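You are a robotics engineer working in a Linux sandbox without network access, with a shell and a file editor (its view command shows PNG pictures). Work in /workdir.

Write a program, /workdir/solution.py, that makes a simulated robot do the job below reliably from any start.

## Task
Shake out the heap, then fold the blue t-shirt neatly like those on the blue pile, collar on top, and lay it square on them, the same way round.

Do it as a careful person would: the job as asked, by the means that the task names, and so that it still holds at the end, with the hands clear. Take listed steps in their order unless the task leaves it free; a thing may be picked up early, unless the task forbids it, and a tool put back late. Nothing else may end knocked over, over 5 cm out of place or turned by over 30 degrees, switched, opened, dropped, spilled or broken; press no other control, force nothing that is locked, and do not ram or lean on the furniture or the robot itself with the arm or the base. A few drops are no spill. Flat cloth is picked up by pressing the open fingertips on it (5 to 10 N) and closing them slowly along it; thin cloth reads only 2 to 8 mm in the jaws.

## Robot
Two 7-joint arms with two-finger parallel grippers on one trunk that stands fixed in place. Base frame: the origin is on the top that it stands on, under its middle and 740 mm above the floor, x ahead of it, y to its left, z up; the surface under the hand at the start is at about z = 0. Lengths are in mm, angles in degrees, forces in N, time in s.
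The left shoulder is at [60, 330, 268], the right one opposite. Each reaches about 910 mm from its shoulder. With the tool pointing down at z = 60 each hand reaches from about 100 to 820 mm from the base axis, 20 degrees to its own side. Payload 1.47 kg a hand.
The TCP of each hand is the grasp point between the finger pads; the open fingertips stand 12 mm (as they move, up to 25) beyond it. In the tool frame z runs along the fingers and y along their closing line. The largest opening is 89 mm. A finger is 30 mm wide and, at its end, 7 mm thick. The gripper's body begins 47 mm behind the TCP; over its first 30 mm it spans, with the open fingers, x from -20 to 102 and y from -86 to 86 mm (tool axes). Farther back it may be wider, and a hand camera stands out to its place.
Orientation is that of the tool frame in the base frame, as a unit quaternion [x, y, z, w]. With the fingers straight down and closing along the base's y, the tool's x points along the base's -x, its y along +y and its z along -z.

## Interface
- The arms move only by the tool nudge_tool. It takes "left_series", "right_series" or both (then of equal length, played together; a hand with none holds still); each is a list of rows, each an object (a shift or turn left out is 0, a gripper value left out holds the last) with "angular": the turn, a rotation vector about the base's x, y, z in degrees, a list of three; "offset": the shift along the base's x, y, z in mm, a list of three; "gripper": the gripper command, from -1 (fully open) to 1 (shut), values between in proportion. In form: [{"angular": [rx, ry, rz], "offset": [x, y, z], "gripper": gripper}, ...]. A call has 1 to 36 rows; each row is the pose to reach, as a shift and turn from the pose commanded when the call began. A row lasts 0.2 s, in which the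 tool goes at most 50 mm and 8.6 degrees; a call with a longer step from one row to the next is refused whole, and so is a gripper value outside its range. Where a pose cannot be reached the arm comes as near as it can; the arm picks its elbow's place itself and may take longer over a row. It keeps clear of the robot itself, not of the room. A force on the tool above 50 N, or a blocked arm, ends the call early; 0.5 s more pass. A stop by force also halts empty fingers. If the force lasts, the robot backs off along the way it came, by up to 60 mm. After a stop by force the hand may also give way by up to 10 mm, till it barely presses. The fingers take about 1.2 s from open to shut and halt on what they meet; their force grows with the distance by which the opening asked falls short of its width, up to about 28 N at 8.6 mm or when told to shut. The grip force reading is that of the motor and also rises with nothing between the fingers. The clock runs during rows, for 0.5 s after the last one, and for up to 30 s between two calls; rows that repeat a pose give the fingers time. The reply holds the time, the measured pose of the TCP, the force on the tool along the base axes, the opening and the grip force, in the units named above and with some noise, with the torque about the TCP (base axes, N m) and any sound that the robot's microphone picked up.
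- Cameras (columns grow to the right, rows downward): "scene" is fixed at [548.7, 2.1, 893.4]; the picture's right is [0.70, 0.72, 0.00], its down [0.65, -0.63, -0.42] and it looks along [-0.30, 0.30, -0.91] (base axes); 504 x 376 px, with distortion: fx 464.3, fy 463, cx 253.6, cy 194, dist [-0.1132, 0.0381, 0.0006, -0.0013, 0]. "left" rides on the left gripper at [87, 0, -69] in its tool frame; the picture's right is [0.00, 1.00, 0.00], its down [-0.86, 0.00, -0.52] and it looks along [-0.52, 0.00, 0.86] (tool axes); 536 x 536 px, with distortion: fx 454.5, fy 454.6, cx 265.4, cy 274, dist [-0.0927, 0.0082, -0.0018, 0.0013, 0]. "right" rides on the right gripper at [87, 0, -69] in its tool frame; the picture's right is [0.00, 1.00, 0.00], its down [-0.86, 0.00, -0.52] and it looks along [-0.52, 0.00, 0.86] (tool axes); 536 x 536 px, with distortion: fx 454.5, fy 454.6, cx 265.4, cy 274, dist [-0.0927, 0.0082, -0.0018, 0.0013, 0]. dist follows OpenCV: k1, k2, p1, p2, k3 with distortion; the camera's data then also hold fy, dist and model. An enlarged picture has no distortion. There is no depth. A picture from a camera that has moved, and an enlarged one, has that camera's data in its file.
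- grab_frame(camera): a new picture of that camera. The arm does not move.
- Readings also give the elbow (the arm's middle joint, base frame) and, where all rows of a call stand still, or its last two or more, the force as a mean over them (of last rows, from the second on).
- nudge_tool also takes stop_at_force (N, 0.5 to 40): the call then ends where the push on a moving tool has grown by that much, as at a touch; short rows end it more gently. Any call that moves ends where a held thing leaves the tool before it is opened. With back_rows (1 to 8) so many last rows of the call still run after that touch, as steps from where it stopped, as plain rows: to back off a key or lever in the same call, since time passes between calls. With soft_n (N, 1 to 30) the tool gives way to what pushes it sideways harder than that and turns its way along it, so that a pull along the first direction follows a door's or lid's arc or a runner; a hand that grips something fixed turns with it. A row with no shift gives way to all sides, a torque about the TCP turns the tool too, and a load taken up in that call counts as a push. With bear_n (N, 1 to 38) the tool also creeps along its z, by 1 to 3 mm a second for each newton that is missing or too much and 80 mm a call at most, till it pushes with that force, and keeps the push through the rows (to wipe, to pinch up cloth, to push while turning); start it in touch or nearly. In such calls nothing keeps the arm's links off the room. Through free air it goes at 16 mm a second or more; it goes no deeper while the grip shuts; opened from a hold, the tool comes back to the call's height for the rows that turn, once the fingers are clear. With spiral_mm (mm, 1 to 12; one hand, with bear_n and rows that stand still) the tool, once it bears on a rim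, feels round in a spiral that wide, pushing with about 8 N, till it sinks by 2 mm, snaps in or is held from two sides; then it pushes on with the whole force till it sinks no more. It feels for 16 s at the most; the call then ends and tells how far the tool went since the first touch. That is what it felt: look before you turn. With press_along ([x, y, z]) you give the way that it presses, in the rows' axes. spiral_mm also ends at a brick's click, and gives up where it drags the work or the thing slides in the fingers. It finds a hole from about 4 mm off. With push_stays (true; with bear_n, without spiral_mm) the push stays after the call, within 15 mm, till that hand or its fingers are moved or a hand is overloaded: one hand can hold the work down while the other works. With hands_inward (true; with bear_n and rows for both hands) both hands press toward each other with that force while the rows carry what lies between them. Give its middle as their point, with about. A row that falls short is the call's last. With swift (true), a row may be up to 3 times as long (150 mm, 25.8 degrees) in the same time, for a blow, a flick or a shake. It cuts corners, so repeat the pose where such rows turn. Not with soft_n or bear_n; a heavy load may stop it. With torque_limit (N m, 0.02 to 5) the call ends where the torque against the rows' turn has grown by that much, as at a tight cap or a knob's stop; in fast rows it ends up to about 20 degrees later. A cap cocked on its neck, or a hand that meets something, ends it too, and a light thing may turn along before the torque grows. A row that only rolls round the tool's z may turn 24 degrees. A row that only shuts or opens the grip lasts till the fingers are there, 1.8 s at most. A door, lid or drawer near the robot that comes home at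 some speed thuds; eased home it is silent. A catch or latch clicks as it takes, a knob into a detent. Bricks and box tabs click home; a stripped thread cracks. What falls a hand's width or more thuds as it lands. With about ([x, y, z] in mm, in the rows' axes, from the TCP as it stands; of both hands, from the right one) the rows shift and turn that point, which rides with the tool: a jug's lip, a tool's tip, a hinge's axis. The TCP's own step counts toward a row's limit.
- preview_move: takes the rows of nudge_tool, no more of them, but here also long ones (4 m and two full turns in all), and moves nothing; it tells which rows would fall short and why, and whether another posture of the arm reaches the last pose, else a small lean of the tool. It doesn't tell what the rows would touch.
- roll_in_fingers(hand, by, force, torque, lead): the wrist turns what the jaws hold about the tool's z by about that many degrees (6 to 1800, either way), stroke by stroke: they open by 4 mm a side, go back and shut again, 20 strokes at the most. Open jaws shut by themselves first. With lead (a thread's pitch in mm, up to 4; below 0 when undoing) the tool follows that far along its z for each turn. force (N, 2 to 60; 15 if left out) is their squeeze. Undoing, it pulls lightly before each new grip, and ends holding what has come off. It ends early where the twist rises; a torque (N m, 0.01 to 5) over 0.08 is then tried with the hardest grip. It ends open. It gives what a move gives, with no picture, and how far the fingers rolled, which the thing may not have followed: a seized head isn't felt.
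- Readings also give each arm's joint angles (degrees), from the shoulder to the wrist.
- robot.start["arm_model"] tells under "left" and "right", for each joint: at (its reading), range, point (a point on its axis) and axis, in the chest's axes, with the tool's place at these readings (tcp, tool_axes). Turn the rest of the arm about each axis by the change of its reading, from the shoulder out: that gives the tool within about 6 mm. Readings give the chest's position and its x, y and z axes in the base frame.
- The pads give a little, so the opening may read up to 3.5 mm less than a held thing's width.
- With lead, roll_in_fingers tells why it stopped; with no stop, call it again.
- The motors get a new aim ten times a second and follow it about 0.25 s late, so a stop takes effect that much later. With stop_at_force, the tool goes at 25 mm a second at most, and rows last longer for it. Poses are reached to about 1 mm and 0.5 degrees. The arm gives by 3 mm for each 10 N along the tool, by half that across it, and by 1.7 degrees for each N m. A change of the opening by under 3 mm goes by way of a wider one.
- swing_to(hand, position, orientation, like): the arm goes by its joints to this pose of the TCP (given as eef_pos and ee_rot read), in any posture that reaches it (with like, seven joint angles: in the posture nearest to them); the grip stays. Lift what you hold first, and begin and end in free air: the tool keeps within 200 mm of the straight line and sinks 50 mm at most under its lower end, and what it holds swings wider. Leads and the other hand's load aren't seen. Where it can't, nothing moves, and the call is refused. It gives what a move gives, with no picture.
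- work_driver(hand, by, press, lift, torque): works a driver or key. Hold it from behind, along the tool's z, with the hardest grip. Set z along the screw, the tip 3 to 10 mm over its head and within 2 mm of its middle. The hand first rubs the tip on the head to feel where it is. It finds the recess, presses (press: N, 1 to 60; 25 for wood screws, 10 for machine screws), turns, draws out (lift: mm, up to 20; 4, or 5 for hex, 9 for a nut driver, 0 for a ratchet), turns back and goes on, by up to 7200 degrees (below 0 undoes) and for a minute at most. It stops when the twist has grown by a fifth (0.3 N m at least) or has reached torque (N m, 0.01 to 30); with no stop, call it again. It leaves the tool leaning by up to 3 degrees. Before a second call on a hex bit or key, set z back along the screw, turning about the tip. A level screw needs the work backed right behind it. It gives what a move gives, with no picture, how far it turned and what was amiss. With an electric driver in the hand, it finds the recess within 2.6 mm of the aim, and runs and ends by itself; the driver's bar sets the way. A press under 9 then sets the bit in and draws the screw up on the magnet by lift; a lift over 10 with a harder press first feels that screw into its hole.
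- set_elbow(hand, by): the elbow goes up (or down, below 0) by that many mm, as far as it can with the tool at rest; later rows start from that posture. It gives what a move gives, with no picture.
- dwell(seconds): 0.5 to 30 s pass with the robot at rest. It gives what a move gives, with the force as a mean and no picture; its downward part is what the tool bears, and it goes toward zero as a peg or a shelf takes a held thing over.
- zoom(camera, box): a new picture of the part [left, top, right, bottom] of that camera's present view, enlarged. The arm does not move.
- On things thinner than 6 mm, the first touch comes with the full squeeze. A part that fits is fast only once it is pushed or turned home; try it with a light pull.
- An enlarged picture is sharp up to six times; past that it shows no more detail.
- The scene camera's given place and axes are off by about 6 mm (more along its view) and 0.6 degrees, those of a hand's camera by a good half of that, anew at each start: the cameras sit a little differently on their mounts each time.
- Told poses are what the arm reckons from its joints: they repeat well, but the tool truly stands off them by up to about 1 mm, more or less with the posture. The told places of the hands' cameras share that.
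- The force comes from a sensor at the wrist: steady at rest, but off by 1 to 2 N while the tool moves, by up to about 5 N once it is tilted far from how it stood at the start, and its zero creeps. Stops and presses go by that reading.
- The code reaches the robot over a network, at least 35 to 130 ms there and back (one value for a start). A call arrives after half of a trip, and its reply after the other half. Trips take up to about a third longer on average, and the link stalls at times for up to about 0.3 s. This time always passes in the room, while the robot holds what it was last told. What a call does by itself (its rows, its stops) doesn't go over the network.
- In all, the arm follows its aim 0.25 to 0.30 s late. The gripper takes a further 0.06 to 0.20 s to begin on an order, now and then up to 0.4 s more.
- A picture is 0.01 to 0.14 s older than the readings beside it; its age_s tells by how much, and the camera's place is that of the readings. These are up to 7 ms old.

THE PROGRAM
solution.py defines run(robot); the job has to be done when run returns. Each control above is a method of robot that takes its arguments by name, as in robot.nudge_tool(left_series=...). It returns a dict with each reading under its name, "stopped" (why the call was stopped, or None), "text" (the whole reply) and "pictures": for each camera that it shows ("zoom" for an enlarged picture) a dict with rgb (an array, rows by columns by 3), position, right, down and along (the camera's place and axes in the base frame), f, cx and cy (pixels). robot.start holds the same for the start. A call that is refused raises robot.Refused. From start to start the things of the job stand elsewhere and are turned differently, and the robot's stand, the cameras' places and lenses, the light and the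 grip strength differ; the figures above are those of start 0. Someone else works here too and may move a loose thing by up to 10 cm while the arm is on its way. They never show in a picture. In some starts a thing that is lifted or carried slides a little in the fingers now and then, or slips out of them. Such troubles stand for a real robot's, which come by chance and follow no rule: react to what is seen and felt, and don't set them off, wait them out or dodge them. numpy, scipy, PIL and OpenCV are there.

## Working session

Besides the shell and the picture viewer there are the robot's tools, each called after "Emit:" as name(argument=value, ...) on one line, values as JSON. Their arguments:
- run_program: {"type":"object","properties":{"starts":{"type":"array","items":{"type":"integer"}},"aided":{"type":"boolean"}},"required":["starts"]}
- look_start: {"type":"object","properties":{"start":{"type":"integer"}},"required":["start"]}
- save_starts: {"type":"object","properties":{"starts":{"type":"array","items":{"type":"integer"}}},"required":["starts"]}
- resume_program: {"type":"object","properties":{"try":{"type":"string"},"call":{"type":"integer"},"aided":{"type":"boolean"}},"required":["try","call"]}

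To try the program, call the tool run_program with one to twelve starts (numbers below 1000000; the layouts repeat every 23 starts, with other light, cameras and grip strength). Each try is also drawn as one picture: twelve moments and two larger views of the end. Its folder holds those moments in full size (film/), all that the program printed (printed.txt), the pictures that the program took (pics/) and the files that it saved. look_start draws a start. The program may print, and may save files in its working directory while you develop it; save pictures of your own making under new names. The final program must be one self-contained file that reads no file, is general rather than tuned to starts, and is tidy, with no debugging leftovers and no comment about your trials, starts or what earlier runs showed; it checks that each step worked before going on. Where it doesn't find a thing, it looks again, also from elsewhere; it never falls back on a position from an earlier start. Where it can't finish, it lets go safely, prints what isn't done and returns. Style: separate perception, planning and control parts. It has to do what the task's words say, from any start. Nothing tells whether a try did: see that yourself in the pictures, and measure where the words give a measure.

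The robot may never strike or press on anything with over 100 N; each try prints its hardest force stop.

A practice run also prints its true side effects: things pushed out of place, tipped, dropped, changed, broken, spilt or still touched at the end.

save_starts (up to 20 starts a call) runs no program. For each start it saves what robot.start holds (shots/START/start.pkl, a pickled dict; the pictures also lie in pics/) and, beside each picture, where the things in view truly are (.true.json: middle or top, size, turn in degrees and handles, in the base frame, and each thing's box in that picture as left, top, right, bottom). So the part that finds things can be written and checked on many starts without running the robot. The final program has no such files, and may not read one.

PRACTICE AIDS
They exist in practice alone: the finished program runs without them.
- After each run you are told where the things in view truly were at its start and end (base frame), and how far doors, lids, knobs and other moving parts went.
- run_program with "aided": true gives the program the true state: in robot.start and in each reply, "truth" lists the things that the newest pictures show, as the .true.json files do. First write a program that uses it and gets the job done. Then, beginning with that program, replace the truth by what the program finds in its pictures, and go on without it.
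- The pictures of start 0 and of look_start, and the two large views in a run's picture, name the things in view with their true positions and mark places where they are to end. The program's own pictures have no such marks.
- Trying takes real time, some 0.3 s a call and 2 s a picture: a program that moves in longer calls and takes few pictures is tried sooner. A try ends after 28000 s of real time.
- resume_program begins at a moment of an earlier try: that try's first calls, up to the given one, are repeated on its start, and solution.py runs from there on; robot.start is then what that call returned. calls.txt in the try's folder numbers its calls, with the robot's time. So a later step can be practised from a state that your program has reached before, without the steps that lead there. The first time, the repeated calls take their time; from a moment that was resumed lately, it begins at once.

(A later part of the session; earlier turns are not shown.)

```bash
cd /workdir/dev; wc -l parts/*; cat build.sh; cat parts/a_head*; cat parts/b_perception*
```

```text
  191 parts/a_head.py
  330 parts/b_perception.py
  305 parts/c_arms.py
  340 parts/d_cloth.py
  153 parts/e_control.py
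  497 parts/f_job.py
 1816 total
#!/bin/bash
cd /workdir/dev; cat parts/*.py > main.py
"""Shake out a heaped t-shirt, fold it and lay it on the pile of folded ones.

Lengths are in mm and angles in degrees, in the robot's base frame. Places on the shirt are given as
(s, t): s runs from the neck toward the hem and t across from the middle line.
"""
import itertools
from dataclasses import dataclass, field, replace

import cv2
import numpy as np
from scipy import ndimage, optimize
from scipy.spatial import cKDTree
from scipy.spatial.transform import Rotation

HANDS = ("left", "right")
OPEN = 89.0
CAMERA_IN_TOOL = np.array([87.0, 0.0, -69.0])
CAMERA_TILT = 31.1

# The t-shirt lying flat: half of its outline from the neck to the hem.
SHIRT_LENGTH = 445.0
SHIRT_HALF_WIDTH = 160.0
HALF_OUTLINE = np.array([(0, 50), (42, 131), (108, 244), (190, 195), (183, 160), (SHIRT_LENGTH, 160)])
OUTLINE = np.vstack([HALF_OUTLINE, HALF_OUTLINE[::-1] * [1, -1]])


class Setback(Exception):
    """A step did not work; the job goes on from a new look."""


# ---------------------------------------------------------------------------------------------------
# Geometry
# ---------------------------------------------------------------------------------------------------

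def norm(v):
    return np.linalg.norm(v, axis=-1)


def unit(v):
    return np.asarray(v, float) / max(norm(v), 1e-9)


def heading(v):
    return float(np.degrees(np.arctan2(v[1], v[0])))


def direction(angle):
    return np.stack([np.cos(np.radians(angle)), np.sin(np.radians(angle))], -1)


def wrap(angle):
    return (angle + 180.0) % 360.0 - 180.0


def other(hand):
    return HANDS[1 - HANDS.index(hand)]


def lifted(xy, z):
    xy = np.asarray(xy, float)
    return np.concatenate([xy, np.full(xy.shape[:-1] + (1,), float(z))], -1)


def densify(polygon, step):
    """Points along a closed polygon, at most step apart."""
    sides = zip(polygon, np.roll(polygon, -1, 0))
    return np.vstack([np.linspace(a, b, int(norm(b - a) / step) + 1, endpoint=False) for a, b in sides])


def surroundings(points, margin):
    """Points round the convex hull of the given ones, a margin away from it."""
    grown = (points[:, None] + margin * direction(np.arange(0, 360, 45))).reshape(-1, 2).astype(np.float32)
    return densify(cv2.approxPolyDP(cv2.convexHull(grown), 5, True)[:, 0].astype(float), 50)


@dataclass
class Frame:
    """Axes on the table: s along the angle, t to the left of it."""
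    origin: np.ndarray
    angle: float

    @property
    def along(self):
        return direction(self.angle)

    @property
    def across(self):
        return direction(self.angle + 90.0)

    def at(self, s, t):
        return self.origin + s * self.along + t * self.across

    def world(self, points):
        return self.origin + np.asarray(points, float) @ np.array([self.along, self.across])

    def local(self, points):
        return (np.asarray(points, float) - self.origin) @ np.array([self.along, self.across]).T


@dataclass
class Box:
    """A rectangle on the table: from the frame's origin along s, and to both sides of it."""
    frame: Frame
    length: float
    width: float
    height: float = 0.0

    @property
    def centre(self):
        return self.frame.at(self.length / 2, 0)

    def corners(self, margin=0.0):
        a, b, t = -margin, self.length + margin, self.width / 2 + margin
        return self.frame.world([(a, -t), (b, -t), (b, t), (a, t)])

    def distance(self, points):
        """How far the points lie outside (below zero: inside)."""
        over = np.abs(self.frame.local(points) - [self.length / 2, 0]) - [self.length / 2, self.width / 2]
        return norm(np.maximum(over, 0)) + np.minimum(over.max(-1), 0)


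@dataclass
class Spheres:
    """A body roughly filled with spheres."""
    centres: np.ndarray
    radii: np.ndarray

    @staticmethod
    def join(parts):
        return Spheres(np.vstack([p.centres for p in parts]), np.concatenate([p.radii for p in parts]))

    def gap_to(self, body):
        return float((norm(self.centres[:, None] - body.centres) - self.radii[:, None] - body.radii).min())

    def gap_to_sight(self, eye, points):
        """For each point, how far the line of sight to it passes the spheres."""
        rays, centres = points - eye, self.centres - eye
        length2 = (rays ** 2).sum(-1)[..., None]
        inner = rays @ centres.T
        share = np.clip(inner / length2, 0, 1)
        distance2 = (centres ** 2).sum(-1) - 2 * share * inner + share ** 2 * length2
        return (np.sqrt(np.maximum(distance2, 0)) - self.radii).min(-1)


@dataclass
class Pose:
    """A hand's pose: its TCP, its turn about the vertical, how far its fingers lean and how far they open."""
    position: np.ndarray
    yaw: float
    gap: float
    lean: np.ndarray = field(default_factory=lambda: np.zeros(2))

    @staticmethod
    def of(position, axes, gap, near_yaw):
        lean = np.degrees(np.arccos(np.clip(-axes[2, 2], -1, 1))) * unit(axes[:2, 2])
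        return Pose(position, near_yaw + wrap(heading(-tilt(lean).T @ axes[:, 0]) - near_yaw), gap, lean)

    @property
    def axes(self):
        return tilt(self.lean) @ turn_matrix([0, 0, np.radians(self.yaw)]) @ np.diag([-1.0, 1.0, -1.0])

    def moved(self, xy=(0, 0), z=0.0, **changes):
        return replace(self, position=self.position + [xy[0], xy[1], z], **changes)

    def toward(self, goal, share):
        pairs = zip((self.position, self.yaw, self.gap, self.lean), (goal.position, goal.yaw, goal.gap, goal.lean))
        return Pose(*(a + (b - a) * share for a, b in pairs))

    def turn_to(self, goal):
        return float(np.hypot(goal.yaw - self.yaw, norm(goal.lean - self.lean)))


def turn_matrix(vector):
    return cv2.Rodrigues(np.array(vector, float))[0]


def turn_vector(matrix):
    return cv2.Rodrigues(matrix)[0].ravel()


def tilt(lean):
    return turn_matrix(np.radians([lean[1], -lean[0], 0.0]))


def fingertips(xy, z, closing, gap=0.0, lean=(0.0, 0.0)):
    """The pose with the fingertips at a place, closing along a heading. They reach farther as they shut."""
    pose = Pose(lifted(xy, z), closing - 90.0, gap, np.array(lean, float))
    beyond_tcp = np.sqrt(55.0 ** 2 - (gap / 2 - 9.0) ** 2) - 30.0
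    return replace(pose, position=pose.position - beyond_tcp * pose.axes[:, 2])


# ---------------------------------------------------------------------------------------------------
# Perception
# ---------------------------------------------------------------------------------------------------

@dataclass
class Shot:
    """A picture, whether a hand's camera took it, and the robot's links that may stand in it."""
    picture: dict
    on_hand: bool
    links: Spheres = None

    def project(self, points):
        """Pixels of points in space, and whether each is in view (open fingers hide two corners)."""
        camera = self.picture
        rays = np.asarray(points, float) - camera["position"]
        depth = np.maximum(rays @ camera["along"], 1e-3)
        x, y = rays @ camera["right"] / depth, rays @ camera["down"] / depth
        r2 = np.minimum(x * x + y * y, 1.5)
        k1, k2, p1, p2, k3 = camera.get("dist", np.zeros(5))
        gain = 1 + r2 * (k1 + r2 * (k2 + r2 * k3))
        u = camera["cx"] + camera["f"] * (x * gain + 2 * p1 * x * y + p2 * (r2 + 2 * x * x))
        v = camera["cy"] + camera.get("fy", camera["f"]) * (y * gain + 2 * p2 * x * y + p1 * (r2 + 2 * y * y))
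        rows, columns = camera["rgb"].shape[:2]
        seen = (r2 < 1.5) & (u > 1) & (u < columns - 2) & (v > 1) & (v < rows - 2)
        if self.on_hand:
            seen &= (np.abs(x) < np.maximum(0.33, 0.46 - 0.33 * y)) | (y < 0.15)
        return u, v, seen


def wood_colour(picture):
    """The table's colour in this picture: the median of its warm, but not orange, pixels."""
    pixels = cv2.resize(picture["rgb"], None, fx=0.25, fy=0.25, interpolation=cv2.INTER_AREA).reshape(-1, 3) + 1.0
    warmth = np.log(pixels[:, 0] / pixels[:, 2])
    usable = (warmth < 1.0) & (pixels[:, 0] > 60)
    warm = usable & (warmth > np.percentile(warmth[usable], 85) - 0.12) if usable.any() else ~usable
    return np.median(pixels[warm], 0)


class TopView:
    """A picture redrawn as seen from straight above on a level plane, and sorted by colour."""

    def __init__(self, shot, centre, half, height=0.0, cell=2.0):
        self.shot, self.cell, self.height = shot, cell, height
        picture = shot.picture
        self.corner = np.asarray(centre, float) - half
        self.camera = np.asarray(picture["position"], float)
        steps = np.arange(0.0, 2 * half, cell)
        self.xy = self.corner + np.stack(np.meshgrid(steps, steps), -1)
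        u, v, self.seen = shot.project(lifted(self.xy, height))
        if shot.links is not None:
            gaps = shot.links.gap_to_sight(self.camera, lifted(self.xy[2::4, 2::4], height))
            self.seen &= cv2.resize(gaps, self.seen.shape) > 0
        source = cv2.GaussianBlur(picture["rgb"].astype(np.float32), (0, 0), 0.4 * cell) + 1.0
        self.rgb = cv2.remap(source, u.astype(np.float32), v.astype(np.float32), cv2.INTER_LINEAR,
                             borderMode=cv2.BORDER_REPLICATE)
        red, green, blue = np.moveaxis(self.rgb / wood_colour(picture), -1, 0)
        self.warmth = np.log(red / blue)
        self.brightness = red
        self.blue = self.seen & (self.warmth < -0.65) & (green > 1.35 * red) & (blue > 0.25)
        self.orange = self.seen & (self.warmth > 0.3) & (red > 1.12 * green) & (red > 0.6)
        self.wood = self.seen & (np.abs(self.warmth) < 0.25) & (np.abs(np.log(red / green)) < 0.12)

    def cells(self, points):
        return (np.asarray(points, float) - self.corner) / self.cell

    def sample(self, image, points):
        x, y = np.moveaxis(self.cells(points), -1, 0)
        return ndimage.map_coordinates(image.astype(np.float32), [y, x], order=1, mode="nearest")

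    def disk(self, radius):
        size = 2 * max(1, round(radius / self.cell)) + 1
        return cv2.getStructuringElement(cv2.MORPH_ELLIPSE, (size, size))

    def patches(self, allowed):
        """The pieces of blue cloth, print included, the largest first."""
        mask = cv2.morphologyEx((self.blue & allowed).astype(np.uint8), cv2.MORPH_OPEN, self.disk(2))
        orange = (self.orange & allowed).astype(np.uint8)
        mask = cv2.morphologyEx(mask | orange, cv2.MORPH_CLOSE, self.disk(4))
        mask |= cv2.morphologyEx(mask, cv2.MORPH_CLOSE, self.disk(24)) & cv2.dilate(orange, self.disk(24))
        labels, count = ndimage.label(ndimage.binary_fill_holes(mask))
        found = [labels == i + 1 for i in range(count)]
        found = [Patch(self, m) for m in found if (m & self.blue).sum() * self.cell ** 2 > 2500]
        return sorted(found, key=lambda patch: -patch.area)


class Patch:
    """One connected piece of cloth in a top view."""

    def __init__(self, view, mask):
        self.view, self.mask = view, mask
        self.points = view.xy[mask]
        self.area = len(self.points) * view.cell ** 2
        self.centre = self.points.mean(0)
        contours = cv2.findContours(mask.astype(np.uint8), cv2.RETR_EXTERNAL, cv2.CHAIN_APPROX_NONE)[0]
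        self.outline = max(contours, key=len)[:, 0] * view.cell + view.corner
        inside = ndimage.distance_transform_edt(np.pad(mask, 1))[1:-1, 1:-1]
        self.depth = np.where(mask, inside - 0.5, 0.5 - ndimage.distance_transform_edt(~mask)) * view.cell
        self.whole = bool(np.all(view.seen[(self.depth > -6) & (self.depth <= 0)])
                          and not (mask[[0, -1]].any() or mask[:, [0, -1]].any()))
        pale = cv2.blur((mask & ~view.blue & (self.depth > 5) & (view.brightness > 0.6)).astype(np.float32), (3, 3)) > 0.4
        disc = cv2.morphologyEx(ndimage.binary_fill_holes(pale).astype(np.uint8), cv2.MORPH_OPEN, view.disk(20))
        self.emblem = view.xy[disc > 0]
        self.lettering = view.xy[pale & (cv2.dilate(disc, view.disk(8)) == 0)]

    def depth_at(self, points):
        """How far the points lie inside the cloth (below zero: outside)."""
        return self.view.sample(self.depth, points)

    def shows_print(self):
        return (len(self.emblem) + len(self.lettering)) * self.view.cell ** 2 > 300

    def extreme(self, way, band=6.0):
        """The middle of the part of the outline that lies farthest along a direction."""
        reach = self.outline @ way
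        return self.outline[reach > reach.max() - band].mean(0)

    def corners(self, tolerance=7.0):
        """The outline's convex corners."""
        polygon = cv2.approxPolyDP(self.outline.astype(np.float32), tolerance, True)[:, 0].astype(float)
        ring = 20.0 * direction(np.arange(0, 360, 15))
        return [p for p in polygon if (self.depth_at(p + ring) > 0).mean() < 0.42]


@dataclass
class Table:
    """The table top as half planes (outward normal, offset); walls are the edges with no drop behind."""
    edges: list
    walls: list

    def inside(self, points):
        return self._within(self.edges, points)

    def wall_distance(self, points):
        return self._within(self.walls, points)

    @staticmethod
    def _within(edges, points):
        return np.min([offset - points @ normal for normal, offset in edges] + [np.full(points.shape[:-1], 1e4)], 0)


def find_table(shots):
    """Fit a rectangle to what looks like wood, and tell walls (bright) from drops to the floor (dark)."""
    views = [TopView(shot, (250, 0), 1000, cell=8.0) for shot in shots]
    scores = [np.where(v.seen & ~v.blue & (v.brightness > 0.22), np.clip((v.warmth + 0.15) / 0.05, -1, 1), np.nan)
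              for v in views]
    judged = np.isfinite(scores)
    wood = np.where(judged, scores, -1).max(0)
    share = np.nansum(scores, 0) / np.maximum(judged.sum(0), 1)
    known = judged.any(0)
    points, score = views[0].xy[known], (0.6 * wood + 0.4 * share)[known]

    def best_rectangle(angle):
        bins = np.arange(-1500, 1500, 6.0)
        frame = Frame(np.zeros(2), angle)
        counts = np.histogram2d(*frame.local(points).T, bins=(bins, bins), weights=score)[0]
        middle = int(np.searchsorted(bins, 0))
        spans = [slice(middle - 40, middle + 40)] * 2
        for axis in (0, 1) * 3:
            profile = counts[:, spans[1]].sum(1) if axis == 0 else counts[spans[0]].sum(0)
            total = np.r_[0, np.cumsum(profile + 1e-3)]
            end = int(np.argmax(total - np.minimum.accumulate(total)))
            spans[axis] = slice(int(np.argmin(total[:end + 1])), end)
        edges = [(direction(angle + turn), offset) for turn, offset in (
            (0, bins[spans[0].stop]), (180, -bins[spans[0].start]),
            (90, bins[spans[1].stop]), (270, -bins[spans[1].start]))]
        return counts[spans[0], spans[1]].sum(), angle, edges

    rough = max(map(best_rectangle, np.arange(0, 90, 3.0)), key=lambda fit: fit[0])[1]
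    edges = max(map(best_rectangle, rough + np.arange(-2, 2.1, 0.5)), key=lambda fit: fit[0])[2]
    walls = []
    for i, (normal, offset) in enumerate(edges):
        beyond = views[0].xy @ normal - offset
        strip = (beyond > 15) & (beyond < 90) & (Table(edges[:i] + edges[i + 1:], []).inside(views[0].xy) > 0)
        shades = np.concatenate([v.brightness[strip & v.seen] for v in views])
        if len(shades) > 300 and np.median(shades) > 0.76:
            walls.append((normal, offset))
    return Table(edges, walls)


class Ground:
    """What the pictures so far tell of the table top: where it is clear, and where other things lie."""

    def __init__(self):
        self.view, self.clear, self.coloured, self.odd = None, False, False, 0

    def add(self, shot):
        view = self.view = TopView(shot, (250, 0), 800, cell=8.0)
        clear = view.wood | (cv2.dilate(view.blue.astype(np.uint8), view.disk(48)) > 0)
        grey = np.abs(view.warmth + 0.45) < 0.3
        self.clear = self.clear | clear
        self.coloured = self.coloured | (view.seen & ~clear & ~grey & (view.brightness > 0.3))
        self.odd = self.odd + (view.seen & ~clear)

    def things(self, table):
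        taken = (self.coloured | (self.odd > 1)) & ~self.clear & (table.inside(self.view.xy) > 25)
        return self.view.xy[cv2.morphologyEx(taken.astype(np.uint8), cv2.MORPH_OPEN, self.view.disk(16)) > 0]

    def share_unseen(self, points):
        return float((self.view.sample(self.clear | (self.odd > 0), points) < 0.5).mean())


def fit_box(patch, angle, spread=12.0):
    """The rectangle along the patch's straight edges, with its s axis near the given angle."""
    def edges_at(turn):
        local = Frame(patch.centre, turn).local(patch.outline)
        size = np.ptp(local, axis=0)
        middle = (local.max(0) + local.min(0)) / 2
        found, scatter = [], 0.0
        for axis, sign in itertools.product((0, 1), (-1, 1)):
            on_edge = ((np.abs(local[:, 1 - axis] - middle[1 - axis]) < 0.36 * size[1 - axis])
                       & (sign * (local[:, axis] - middle[axis]) > 0))
            values = sign * local[on_edge, axis] if on_edge.any() else size[axis:axis + 1] / 2
            neckline = axis == 0 and sign < 0
            found.append(sign * (np.percentile(values, 90 if neckline else 50) + patch.view.cell / 2))
            scatter += 0.0 if neckline else np.abs(values - np.median(values)).mean()
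        return scatter, turn, found

    _, turn, (top, bottom, right, left) = min(map(edges_at, angle + np.arange(-spread, spread + 0.1, 0.5)),
                                              key=lambda fit: fit[0])
    return Box(Frame(Frame(patch.centre, turn).at(top, (left + right) / 2), turn), bottom - top, left - right)


def folded_shirt(patch):
    """The box of a folded shirt that lies print up, s from the collar on; None if the patch is no such thing."""
    if min(len(patch.emblem), len(patch.lettering)) * patch.view.cell ** 2 < 500:
        return None
    box = fit_box(patch, heading(patch.lettering.mean(0) - patch.emblem.mean(0)))
    filled = 0.85 < patch.area / (box.length * box.width) < 1.12
    return replace(box, height=patch.view.height) if filled and 1.0 < box.length / box.width < 1.5 else None


def emblem_height(first, second):
    """The emblem's height from two views of it: where the two lines of sight come nearest."""
    rows, values = [], []
    for patch in (first, second):
        ray = unit(lifted(patch.emblem.mean(0), patch.view.height) - patch.view.camera)
        rows.append(np.eye(3) - np.outer(ray, ray))
        values.append(rows[-1] @ patch.view.camera)
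    return float(np.linalg.lstsq(np.vstack(rows), np.concatenate(values), rcond=None)[0][2])


def find_hem(patch):
    """A frame at the middle of the hem with s pointing out of the shirt, and the hem's width; or None."""
    across, side = np.linspace(-0.9, 0.9, 15), np.linspace(-150, -15, 10)
    marks = np.vstack([patch.emblem, patch.lettering])
    best, lowest = None, 17.0
    for a, b in itertools.permutations(patch.corners(), 2):
        frame, width = Frame((a + b) / 2, heading(a - b) - 90), norm(a - b)
        if not 0.82 < width / (2 * SHIRT_HALF_WIDTH) < 1.1 or patch.depth_at(frame.at(-80, 0)[None])[0] < 40:
            continue
        bulge = patch.depth_at(frame.world(np.c_[0 * across, across * width / 2]))
        misfits = [np.abs(bulge - np.clip(bulge[7], -22, 22) * (1 - across ** 2)).mean()]
        for sign in (1, -1):
            misfits.append(min(np.abs(patch.depth_at(frame.world(np.c_[side, sign * width / 2 + slant * side]))).mean()
                               for slant in np.linspace(-0.15, 0.15, 5)))
        mirrored = frame.world(frame.local(patch.points[::7]) * [1, -1])
        cost = np.mean(misfits) + 40 * (patch.depth_at(mirrored) < -10).mean()
        if patch.shows_print():
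            s, t = frame.local(marks.mean(0))
            cost += 0.1 * abs(t) + 0.1 * max(0.0, s + 170)
        if cost < lowest:
            best, lowest = (frame, width), cost
    return best


def differs(patch, view, judged):
    """Whether a part of a new view shows the cloth otherwise than the patch has it."""
    depth = patch.depth_at(view.xy)
    changed = judged & ((view.blue & (depth < -16)) | (view.wood & (depth > 16)))
    return changed.sum() * view.cell ** 2 > 500


def fit_shirt(patch, guess, open_sides=(1, -1)):
    """Fit the shirt's neck, and the shoulders and seams of its open sides; gives its frame and the misfit."""
    neck = np.vstack([np.linspace((4, 10), (0, 50), 4), np.linspace((4, 58), (12, 73), 2)])
    flank = np.vstack([np.linspace((20, 89), (42, 131), 4),
                       np.linspace((220, SHIRT_HALF_WIDTH), (390, SHIRT_HALF_WIDTH), 10)])
    model = np.vstack([neck, neck * [1, -1]] + [flank * [1, side] for side in open_sides])
    fit = optimize.least_squares(lambda x: patch.depth_at(Frame(x[:2] - 1000, x[2] - 1000).world(model)),
                                 np.r_[guess.origin, guess.angle] + 1000, loss="soft_l1", f_scale=4.0,
                                 x_scale=[1, 1, 0.3], diff_step=3e-4)
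    return Frame(fit.x[:2] - 1000, fit.x[2] - 1000), float(np.abs(fit.fun).mean())


def edge_along(patch, start, way, span=14.0):
    """How far the cloth reaches from a point along a heading, over a finger's width."""
    ahead, aside = Frame(start, way).local(patch.outline).T
    near = (np.abs(aside) < span) & (ahead > 0)
    return float(np.percentile(ahead[near], 70)) if near.any() else 0.0


def shape_flaw(patch, box, pile, length):
    """What keeps folded cloth in its box from having a length and the pile's width, or None."""
    if not -10 < box.width - pile.width < 28:
        return "its width is not that of the pile"
    if abs(box.length - length) > 0.12 * length:
        return "its length does not suit the pile"
    if np.abs(box.frame.local(patch.outline)[:, 1]).max() > box.width / 2 + 14:
        return "a piece of it sticks out"
    return None


@dataclass
class Stacking:
    """How a shirt lies on the pile: its emblem's place, how far a ridge narrows that, and its overhang."""
    emblem: np.ndarray
    slack: float
    skew: float
    overhang: float
    aside: float

    @staticmethod
    def of(patch, pile):
        if min(len(patch.emblem), len(patch.lettering)) == 0:
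            return None
        emblem, outline = pile.frame.local(patch.emblem), pile.frame.local(patch.outline)
        along, across = emblem.std(0)
        skew = heading(pile.frame.local(patch.lettering).mean(0) - emblem.mean(0))
        overhang = (np.abs(outline - [pile.length / 2, 0]) - [pile.length / 2, pile.width / 2]).max()
        return Stacking(emblem.mean(0), 4 * (along - across), skew, overhang,
                        (outline[:, 1].min() + outline[:, 1].max()) / 2)

    def flaw(self):
        if self.overhang > 24:
            return "it hangs over the pile's edge"
        if abs(self.emblem[1]) > 18 or abs(self.skew) > 14 or not 100 < self.emblem[0] < 148:
            return "it does not lie square on the pile"
        return "it is rumpled" if abs(self.slack) > 16 else None
```

```bash
cd /workdir/dev; cat parts/c_arms.py parts/e_control.py
```

```text
# ---------------------------------------------------------------------------------------------------
# Planning: the arms
# ---------------------------------------------------------------------------------------------------

HOVER = 165.0
MAST = Spheres(np.array([(-10.0, 0.0, z) for z in range(30, 750, 45)]), np.array([55.0] * 2 + [22.0] * 14))


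@dataclass
class Stance:
    """An arm at given joint angles."""
    joints: np.ndarray
    tcp: np.ndarray
    axes: np.ndarray
    points: np.ndarray
    joint_axes: np.ndarray

    def links(self):
        shoulder, elbow, wrist = self.points[[0, 3, 4]]
        centres = np.vstack([np.outer([0.3, 0.65], shoulder * [0, 0, 1]) + shoulder * [1, 1, 0],
                             np.linspace(shoulder, elbow, 4), np.linspace(elbow, wrist, 5)[1:]])
        return Spheres(centres, np.array([70.0] * 5 + [80.0] + [65.0] * 4))

    def hand(self, gap):
        knuckle = 10.0 + 0.4 * gap
        shape = np.array([(0, 0, -240, 55), (0, 0, -170, 52), (0, 0, -100, 52), (0, knuckle, -55, 40),
                          (0, -knuckle, -55, 40), (80, 0, -75, 24), (0, 0, 0, 22)], float)
        return Spheres(self.tcp + shape[:, :3] @ self.axes.T, shape[:, 3])

    def body(self, gap=OPEN):
        return Spheres.join([self.links(), self.hand(gap)])


class Arm:
    """The kinematics of one arm, from the model that the robot gives."""

    def __init__(self, start, hand):
        model, chest = start["arm_model"][hand], np.array(start["chest position"])
        self.model_joints, self.limits = np.array(model["at"]), np.array(model["range"])
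        self.points, self.tcp = np.array(model["point"]) + chest, np.array(model["tcp"]) + chest
        self.joint_axes = np.array([unit(axis) for axis in model["axis"]])
        self.axes = Rotation.from_matrix(np.array(model["tool_axes"]).T).as_matrix()
        self.shoulder = self.points[0]
        self.upper_arm, self.forearm = norm(np.diff(self.points[[0, 3, 4]], axis=0))
        wrist = (self.points[4] - self.tcp) @ self.axes
        self.wrist_aside, self.wrist_behind = norm(wrist[:2]), -wrist[2]

    def stance(self, joints):
        turn, shift, points, axes = np.eye(3), np.zeros(3), [], []
        for point, axis, angle in zip(self.points, self.joint_axes, np.radians(joints - self.model_joints)):
            points.append(turn @ point + shift)
            axes.append(turn @ axis)
            turn = turn @ turn_matrix(axis * angle)
            shift = points[-1] - turn @ point
        return Stance(joints, turn @ self.tcp + shift, turn @ self.axes, np.array(points), np.array(axes))

    def approach(self, stance, pose, free=np.ones(7), rounds=6):
        """Move to a pose by the least joint motion, as the robot does; gives the stance and the miss."""
        goal = pose.axes
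        for left in range(rounds, -1, -1):
            error = np.r_[(pose.position - stance.tcp) / 1000, turn_vector(goal @ stance.axes.T)]
            miss = 1000 * norm(error[:3]) + 300 * norm(error[3:])
            if miss < 1.0 or left == 0:
                return stance, miss
            jacobian = np.vstack([np.cross(stance.joint_axes, stance.tcp - stance.points).T / 1000,
                                  stance.joint_axes.T]) * free
            change = np.degrees(jacobian.T @ np.linalg.solve(jacobian @ jacobian.T + 1e-4 * np.eye(6), error))
            stance = self.stance(stance.joints + change * min(1.0, 25.0 / max(np.abs(change).max(), 1e-9)))

    def posture(self, pose, twist=0.0):
        """The elbow-up stance for a pose, the upper arm twisted as given; None if out of reach."""
        aim = heading(pose.position - self.wrist_behind * pose.axes[:, 2] - self.shoulder)
        model_aim = heading(self.joint_axes[1]) - 90.0
        base = wrap(self.model_joints[0] + np.sign(self.joint_axes[0, 2]) * (aim - model_aim))
        guess = self.stance(np.array([base, 0, twist, 120, 0, 60, 0.0]))
        roll = np.degrees(Rotation.from_matrix(pose.axes @ guess.axes.T).as_rotvec() @ guess.joint_axes[6])
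        guess = self.stance(guess.joints + roll * np.eye(7)[6])
        stance, miss = self.approach(guess, pose, 1 - np.eye(7)[2], rounds=14)
        return self.stance(np.r_[stance.joints[:6], wrap(stance.joints[6])]) if miss < 2 else None


@dataclass
class Step:
    """Poses to pass through together, one for each grip, and the mm that a row may cover on the way."""
    poses: tuple
    pace: float = 45.0
    swift: bool = False
    least_rows: int = 1


@dataclass
class Plan:
    """Who carries out a list of steps: for each grip the hand, its half turn and its first stance."""
    hands: tuple
    turns: tuple
    stances: tuple
    swept: Spheres
    margin: float

    def assign(self, steps):
        """The steps with their poses keyed by hand."""
        return [replace(step, poses={hand: replace(pose, yaw=pose.yaw + turn)
                                     for hand, turn, pose in zip(self.hands, self.turns, step.poses)})
                for step in steps]


class ArmPlanner:
    """Rehearses motions on the arm models. A margin is the mm to spare at the tightest spot."""

    AMPLE = 30.0

    def __init__(self, start):
        self.arms = {hand: Arm(start, hand) for hand in HANDS}
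        self.cameras = {hand: start["pictures"][hand] for hand in HANDS}
        self.table = Table([], [])
        self.dice = np.random.default_rng(0)

    def wall_margin(self, stance, gap=OPEN):
        tool = stance.hand(gap)
        return min((self.table.wall_distance(stance.points[[3, 4], :2]) - [128, 118]).min(),
                   (self.table.wall_distance(tool.centres[:, :2]) - tool.radii).min() - 15)

    def nears_wall(self, hand, stance, poses):
        """Whether following the poses would bring an arm close to a wall, and closer than it is."""
        least = min(-28.0, self.wall_margin(stance, 0.0) - 10)
        stances = itertools.accumulate(poses, lambda now, pose: self.arms[hand].approach(now, pose)[0], initial=stance)
        return any(self.wall_margin(now, 0.0) < least for now in stances)

    def margin(self, hand, stance, gap=OPEN):
        """The room from joint limits, full stretch, walls, the mast and the arm's own base."""
        arm, wrist = self.arms[hand], stance.points[4]
        spare_angle = np.minimum(stance.joints - arm.limits[:, 0], arm.limits[:, 1] - stance.joints).min()
        column = Spheres(stance.links().centres[:3], np.full(3, 70.0))
        return min(4 * (spare_angle - 4), arm.upper_arm + arm.forearm - 6 - norm(wrist - arm.shoulder),
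                   self.wall_margin(stance, gap), stance.body(gap).gap_to(MAST) - 15,
                   stance.hand(gap).gap_to(column) - 25)

    def rehearse(self, hand, poses):
        """The best way for one arm to follow the poses: its stances and their margin."""
        arm, best = self.arms[hand], (None, -np.inf)
        for twist in (0, -15, 15, -30, 30, -45, 45):
            stance, stances, margin = arm.posture(poses[0], twist), [], np.inf
            if stance is None:
                break
            for pose in poses:
                stance, miss = arm.approach(stance, pose)
                stances.append(stance)
                margin = min(margin, self.margin(hand, stance, pose.gap), np.inf if miss < 3 else -miss)
                if margin < max(best[1], -60):
                    break
            else:
                best = (stances, margin) if margin > best[1] + 3 else best
            if best[1] > self.AMPLE:
                break
        return best

    def plan(self, steps, stances, choices=None):
        """Find hands and half turns for the steps' grips. The plan's margin is below zero if none will do."""
        count = len(steps[0].poses)
        rows = [steps[0].poses]
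        for before, after in zip(steps, steps[1:]):
            pairs = list(zip(before.poses, after.poses))
            n = max(int(max(norm(b.position - a.position) / 110, a.turn_to(b) / 25)) + 1 for a, b in pairs)
            rows += [[a.toward(b, (i + 1) / n) for a, b in pairs] for i in range(n)]
        best, best_score = Plan((), (), (), None, -np.inf), -np.inf
        for hands in choices or itertools.permutations(HANDS, count):
            options = []
            for i, hand in enumerate(hands):
                tried = [(turn, *self.rehearse(hand, [replace(row[i], yaw=row[i].yaw + turn) for row in rows]))
                         for turn in (0, 180)]
                options.append([(turn, path, margin, [s.body(row[i].gap) for s, row in zip(path, rows)])
                                for turn, path, margin in tried if path])
            for combination in itertools.product(*options):
                turns, paths, margins, bodies = zip(*combination)
                margin = min(margins)
                if count == 2:
                    margin = min(margin, min(a.gap_to(b) for a, b in zip(*bodies)) - 15)
                travel = sum(np.abs(path[0].joints - stances[hand].joints).max() for hand, path in zip(hands, paths))
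                score = min(margin, self.AMPLE) - 0.02 * travel
                if score > best_score:
                    swept = Spheres.join([body for part in bodies for body in part])
                    best, best_score = Plan(hands, turns, tuple(path[0] for path in paths), swept, margin), score
        return best

    def swing_margin(self, hand, stances, obstacle):
        """The margin of straight moves in joint angles; what the first and last stance lack is not held against them."""
        legs = [np.linspace(a.joints, b.joints, 3 + int(np.abs(b.joints - a.joints).max() / 15))
                for a, b in zip(stances, stances[1:])]
        margins = np.array([(self.margin(hand, s), s.body(60.0).gap_to(obstacle) - 10, s.tcp[2] - HOVER + 45)
                            for s in map(self.arms[hand].stance, np.vstack(legs))])
        return float((margins - np.minimum(0, np.minimum(margins[0], margins[-1]) - 5)).min())

    def way(self, hand, start, goal, obstacle, tries):
        """The margin and the stances of a swing; where the straight one is tight, some detours are tried."""
        best = self.swing_margin(hand, [start, goal], obstacle), [goal]
        for _ in range(tries):
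            if best[0] > 0:
                break
            joints = start.joints + (goal.joints - start.joints) * self.dice.uniform(0, 1, 7)
            via = self.arms[hand].stance(joints + self.dice.normal(0, 1, 7) * [15, 15, 8, 15, 5, 10, 0])
            if self.margin(hand, via) > best[0] and via.tcp[2] > HOVER and via.axes[2, 2] < -0.5:
                best = max(best, (self.swing_margin(hand, [start, via, goal], obstacle), [via, goal]), key=lambda w: w[0])
        return best

    def resting_places(self, hand, stance):
        """Stances with the hand raised, all round the shoulder, the nearest first."""
        arm, places = self.arms[hand], []
        for reach, angle in itertools.product((290, 400, 520, 630), range(-120, 121, 20)):
            xy = arm.shoulder[:2] + reach * direction(angle)
            place = arm.posture(Pose(lifted(xy, 240), angle - 180, OPEN))
            if place is not None and self.table.inside(xy) > (-150 if reach < 500 else 0):
                places.append(arm.stance(np.r_[place.joints[:6], stance.joints[6]]))
        places = [place for place in places if self.margin(hand, place) > 10]
        return sorted(places, key=lambda place: np.abs(place.joints - stance.joints).max())

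    def out_of_the_way(self, stances, room):
        """The first of an idle arm's stances where room(body) is ample, else the best; and that room."""
        rated = []
        for stance in stances:
            rated.append((stance, room(stance.body())))
            if rated[-1][1] > self.AMPLE:
                break
        return max(rated, key=lambda option: option[1])

    def route(self, stances, goals):
        """Swings (hand, stance) that bring both arms to their goals in turn, by way of a rest if need be."""
        def worked_out(legs, tries):
            now, least, swings = dict(stances), np.inf, []
            for hand, goal in legs:
                least = min(least, goal.body(34.0).gap_to(now[other(hand)].body(34.0)))
                if least < -15:
                    break
                margin, way = self.way(hand, now[hand], goal, now[other(hand)].body(60.0), tries)
                now[hand], least, swings = goal, min(least, margin), swings + [(hand, stance) for stance in way]
            return least, swings

        def candidates():
            direct = [[(hand, goals[hand]) for hand in order if goals[hand] is not stances[hand]]
                      for order in (HANDS, HANDS[::-1])]
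            yield from ((legs, tries) for tries in (0, 60) for legs in direct)
            rests = [[(hand, p) for p in self.resting_places(hand, stances[hand])[:12]] for hand in HANDS]
            for hand, rest in filter(None, itertools.chain(*itertools.zip_longest(*rests))):
                yield [(hand, rest), (other(hand), goals[other(hand)]), (hand, goals[hand])], 25

        best, best_margin = None, -15.0
        for legs, tries in candidates():
            margin, swings = worked_out(legs, tries)
            if margin > 0:
                return swings
            if margin > best_margin:
                best, best_margin = swings, margin
        if best is None:
            raise Setback("the arms have no free way to the next step")
        return best

    def camera_pose(self, xy, height, yaw):
        """The pose that has the hand's camera look straight down from a place."""
        pose = Pose(lifted(xy, height), yaw, OPEN, CAMERA_TILT * direction(yaw + 180))
        return replace(pose, position=pose.position - pose.axes @ CAMERA_IN_TOOL)

    def share_in_view(self, hand, pose, points):
        axes, tip = pose.axes, np.radians(CAMERA_TILT)
        camera = dict(self.cameras[hand], position=pose.position + axes @ CAMERA_IN_TOOL, right=axes[:, 1],
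                      down=axes @ [-np.cos(tip), 0, -np.sin(tip)], along=axes @ [-np.sin(tip), 0, np.cos(tip)])
        return Shot(camera, True).project(points)[2].mean()

    def beside(self, hand, stances, pose):
        """A pose beside the given one, for a second view of the same place."""
        def room(goal):
            stance, miss = self.arms[hand].approach(stances[hand], goal, rounds=10)
            return min(self.AMPLE, self.margin(hand, stance), stance.body().gap_to(stances[other(hand)].body()) - 20) - miss

        return max((pose.moved(115 * direction(pose.yaw + turn)) for turn in (120, -120, 150, -150, 180)), key=room)

    def viewpoint(self, region, stances):
        """A hand, and stances for both arms, that show a region of the table from above."""
        middle, points = (region.min(0) + region.max(0)) / 2, lifted(region, 0)
        shifts = [np.zeros(2)] + [r * direction(a) for r in (60, 130, 220) for a in range(0, 360, 45)]
        options = []
        for hand, shift, height, skew in itertools.product(HANDS, shifts, (480.0, 580.0, 660.0), range(-90, 91, 30)):
            outward = middle + shift - self.arms[hand].shoulder[:2]
            if 150 < norm(outward) < 700:
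                cost = norm(shift) + 0.2 * height + 0.15 * abs(skew) + 0.05 * norm(outward)
                options.append((cost, hand, (middle + shift, height, heading(outward) - 180 + skew)))
        rests = {hand: self.resting_places(hand, stances[hand]) for hand in HANDS}
        best, best_cost = None, np.inf
        for cost, hand, place in sorted(options, key=lambda option: option[0]):
            if cost > best_cost:
                break
            pose = self.camera_pose(*place)
            cost += 6000 * (1 - self.share_in_view(hand, pose, points))
            stance = self.arms[hand].posture(pose) if cost < best_cost else None
            if stance is None or self.margin(hand, stance) < 15:
                continue
            eye, busy = lifted(*place[:2]), stance.body()
            idle, room = self.out_of_the_way([stances[other(hand)]] + rests[other(hand)], lambda body: min(
                body.gap_to(busy), body.gap_to_sight(eye, points).min() + 15))
            cost += 5 * max(0.0, 10 - room)
            if cost < best_cost and idle.body().gap_to(busy) > 0:
                best, best_cost = (hand, {hand: stance, other(hand): idle}), cost
        if best is None:
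            raise Setback("no camera can be brought over the place")
        return best


# ---------------------------------------------------------------------------------------------------
# Control
# ---------------------------------------------------------------------------------------------------

class Hands:
    """Moves the arms and checks that they did as they were told."""

    HOLDING = 1.0
    FIRM = 2.1

    def __init__(self, robot, planner):
        self.robot, self.planner = robot, planner
        self.reading = robot.start
        self.gaps = {hand: self.opening(hand) for hand in HANDS}

    def opening(self, hand):
        return self.reading[hand + "_finger_gap"]

    def stances(self):
        return {hand: self.planner.arms[hand].stance(np.array(self.reading[hand + "_joint angles"])) for hand in HANDS}

    def pose(self, hand, near_yaw=0.0):
        axes = Rotation.from_quat(self.reading[hand + "_ee_rot"]).as_matrix()
        return Pose.of(np.array(self.reading[hand + "_eef_pos"]), axes, self.gaps[hand], near_yaw)

    def shot(self, camera, picture=None):
        picture = picture or self.robot.grab_frame(camera=camera)["pictures"][camera]
        links = Spheres.join([MAST] + [stance.links() if hand == camera else stance.body(self.gaps[hand])
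                                       for hand, stance in self.stances().items()])
        return Shot(picture, camera in HANDS, Spheres(links.centres, links.radii + 5))

    def _call(self, control, **arguments):
        try:
            self.reading = control(**arguments)
        except self.robot.Refused as refusal:
            raise Setback(f"the robot refused a move: {refusal}") from refusal

    def follow(self, steps, **options):
        """Pass through steps whose poses are keyed by hand. Cloth that slips out does not end the motion."""
        for swift, group in itertools.groupby(steps, lambda step: step.swift):
            group = list(group)
            poses, rows = {hand: self.pose(hand, pose.yaw) for hand, pose in group[0].poses.items()}, []
            for step in group:
                n = max([step.least_rows] + [int(np.ceil(max(norm(goal.position - poses[hand].position) / step.pace,
                                                             poses[hand].turn_to(goal) / 8.0)))
                                             for hand, goal in step.poses.items()])
                rows += [{hand: poses[hand].toward(goal, (i + 1) / n) for hand, goal in step.poses.items()}
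                         for i in range(n)]
                poses = step.poses
            for first in range(0, len(rows), 36):
                self._send(rows[first:first + 36], **options, **({"swift": True} if swift else {}))
                if self.reading["stopped"] and "stop_at_force" in options:
                    return
                if self.reading["stopped"]:
                    raise Setback(self.reading["stopped"])
                for hand, goal in rows[first:first + 36][-1].items():
                    if norm(goal.position - self.pose(hand).position) > 14:
                        raise Setback(f"the {hand} hand fell short of its goal")

    def _send(self, rows, **options):
        series = {}
        for hand in rows[0]:
            if self.planner.nears_wall(hand, self.stances()[hand], [row[hand] for row in rows]):
                raise Setback(f"the {hand} arm would come too near a wall")
            start = self.pose(hand, rows[0][hand].yaw)
            series[hand + "_series"] = [{
                "offset": (row[hand].position - start.position).tolist(),
                "angular": np.degrees(turn_vector(row[hand].axes @ start.axes.T)).tolist(),
                "gripper": float(np.clip(1 - 2 * row[hand].gap / OPEN, -1, 1))} for row in rows]
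        self._call(self.robot.nudge_tool, **series, **options)
        self.gaps.update({hand: pose.gap for hand, pose in rows[-1].items()})

    def set_gaps(self, gaps):
        poses = {hand: self.pose(hand).moved(gap=gap) for hand, gap in gaps.items() if abs(gap - self.gaps[hand]) > 3}
        if poses:
            self.follow([Step(poses)])

    def rise(self):
        low = {hand: self.pose(hand) for hand in HANDS if self.pose(hand).position[2] < HOVER - 20}
        if low:
            self.follow([Step({hand: pose.moved(z=HOVER - pose.position[2]) for hand, pose in low.items()})])

    def swing(self, hand, goal):
        """Go to a stance by the joints, in pieces short enough for the tool to keep near a straight line."""
        arm, start = self.planner.arms[hand], self.stances()[hand]
        middle = arm.stance((start.joints + goal.joints) / 2)
        for stance in [middle] * int(norm(middle.tcp - (start.tcp + goal.tcp) / 2) > 130) + [goal]:
            try:
                self.reading = self.robot.swing_to(hand=hand, position=stance.tcp.tolist(), like=stance.joints.tolist(),
                                                   orientation=Rotation.from_matrix(stance.axes).as_quat().tolist())
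            except self.robot.Refused:
                print("refused", hand, self.stances()[hand].joints.round(), stance.joints.round(), self.stances()[other(hand)].joints.round())  # dbg
                self.glide(hand, stance)
            if self.reading["stopped"] or norm(self.pose(hand).position - stance.tcp) > 14:
                raise Setback(f"the {hand} arm did not finish its swing")

    def glide(self, hand, goal):
        """Lead the tool, in rows, along the way that a swing to a stance would take."""
        arm, start, poses = self.planner.arms[hand], self.stances()[hand], [self.pose(hand)]
        for joints in np.linspace(start.joints, goal.joints, 3 + int(np.abs(goal.joints - start.joints).max() / 30))[1:]:
            stance = arm.stance(joints)
            poses.append(Pose.of(stance.tcp, stance.axes, self.gaps[hand], poses[-1].yaw))
        self.follow([Step({hand: pose}) for pose in poses[1:]])

    def travel(self, goals):
        """Bring the arms to stances; a hand without one stays."""
        self.rise()
        stances = self.stances()
        goals = {hand: goals[hand] if hand in goals and np.abs(goals[hand].joints - now.joints).max() > 1 else now
                 for hand, now in stances.items()}
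        for hand, goal in self.planner.route(stances, goals):
            self.swing(hand, goal)

    def pinch(self, grips):
        """Press the open fingertips on the cloth and shut them slowly along it."""
        series, shares = {}, np.array([0, 0, 0, 0.2, 0.4, 0.6, 0.8, 1, 1, 1])
        for hand, grip in grips.items():
            series[hand + "_series"] = [{"gripper": float(1 - 2 * grip.gap * (1 - shut) / OPEN),
                                         "offset": lifted(grip.creep * crept * direction(grip.inward), 0).tolist(),
                                         "angular": [0, 0, 0.3 * (i % 2)]}
                                        for i, (shut, crept) in enumerate(zip(shares[1:], shares))]
            self.gaps[hand] = 0.0
        self._call(self.robot.nudge_tool, bear_n=6, **series)

    def take(self, down, grips):
        """Go down to poses keyed by hand and pinch. A hand with a poor hold tries again deeper; tells by how much."""
        deeper = dict.fromkeys(down, 0.0)
        for attempt in range(3):
            if attempt:
                self.follow([Step({hand: self.pose(hand, pose.yaw).moved(z=4, gap=pose.gap) for hand, pose in down.items()},
                                  least_rows=2),
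                             Step({hand: pose.moved(z=25) for hand, pose in down.items()})])
                down = {hand: pose.moved(7 * direction(grips[hand].inward)) for hand, pose in down.items()}
                deeper.update({hand: 7.0 * attempt for hand in down})
            self.follow([Step(down)])
            self.pinch({hand: grips[hand] for hand in down})
            print("pinch", {hand: self.opening(hand) for hand in down})  # dbg
            down = {hand: pose for hand, pose in down.items() if self.opening(hand) < self.FIRM}
            if not down:
                break
        if any(self.opening(hand) < self.HOLDING for hand in down):
            raise Setback("the fingers got no hold of the cloth")
        return list(deeper.values())

    def release(self, hands, gap, wipes=()):
        steps = release_steps(Step(tuple(self.pose(hand) for hand in hands)), gap, wipes)
        self.follow([replace(step, poses=dict(zip(hands, step.poses))) for step in steps])

    def check_hold(self, hands):
        if any(self.opening(hand) < self.HOLDING for hand in hands):
            raise Setback("the cloth slipped out of the fingers")
```

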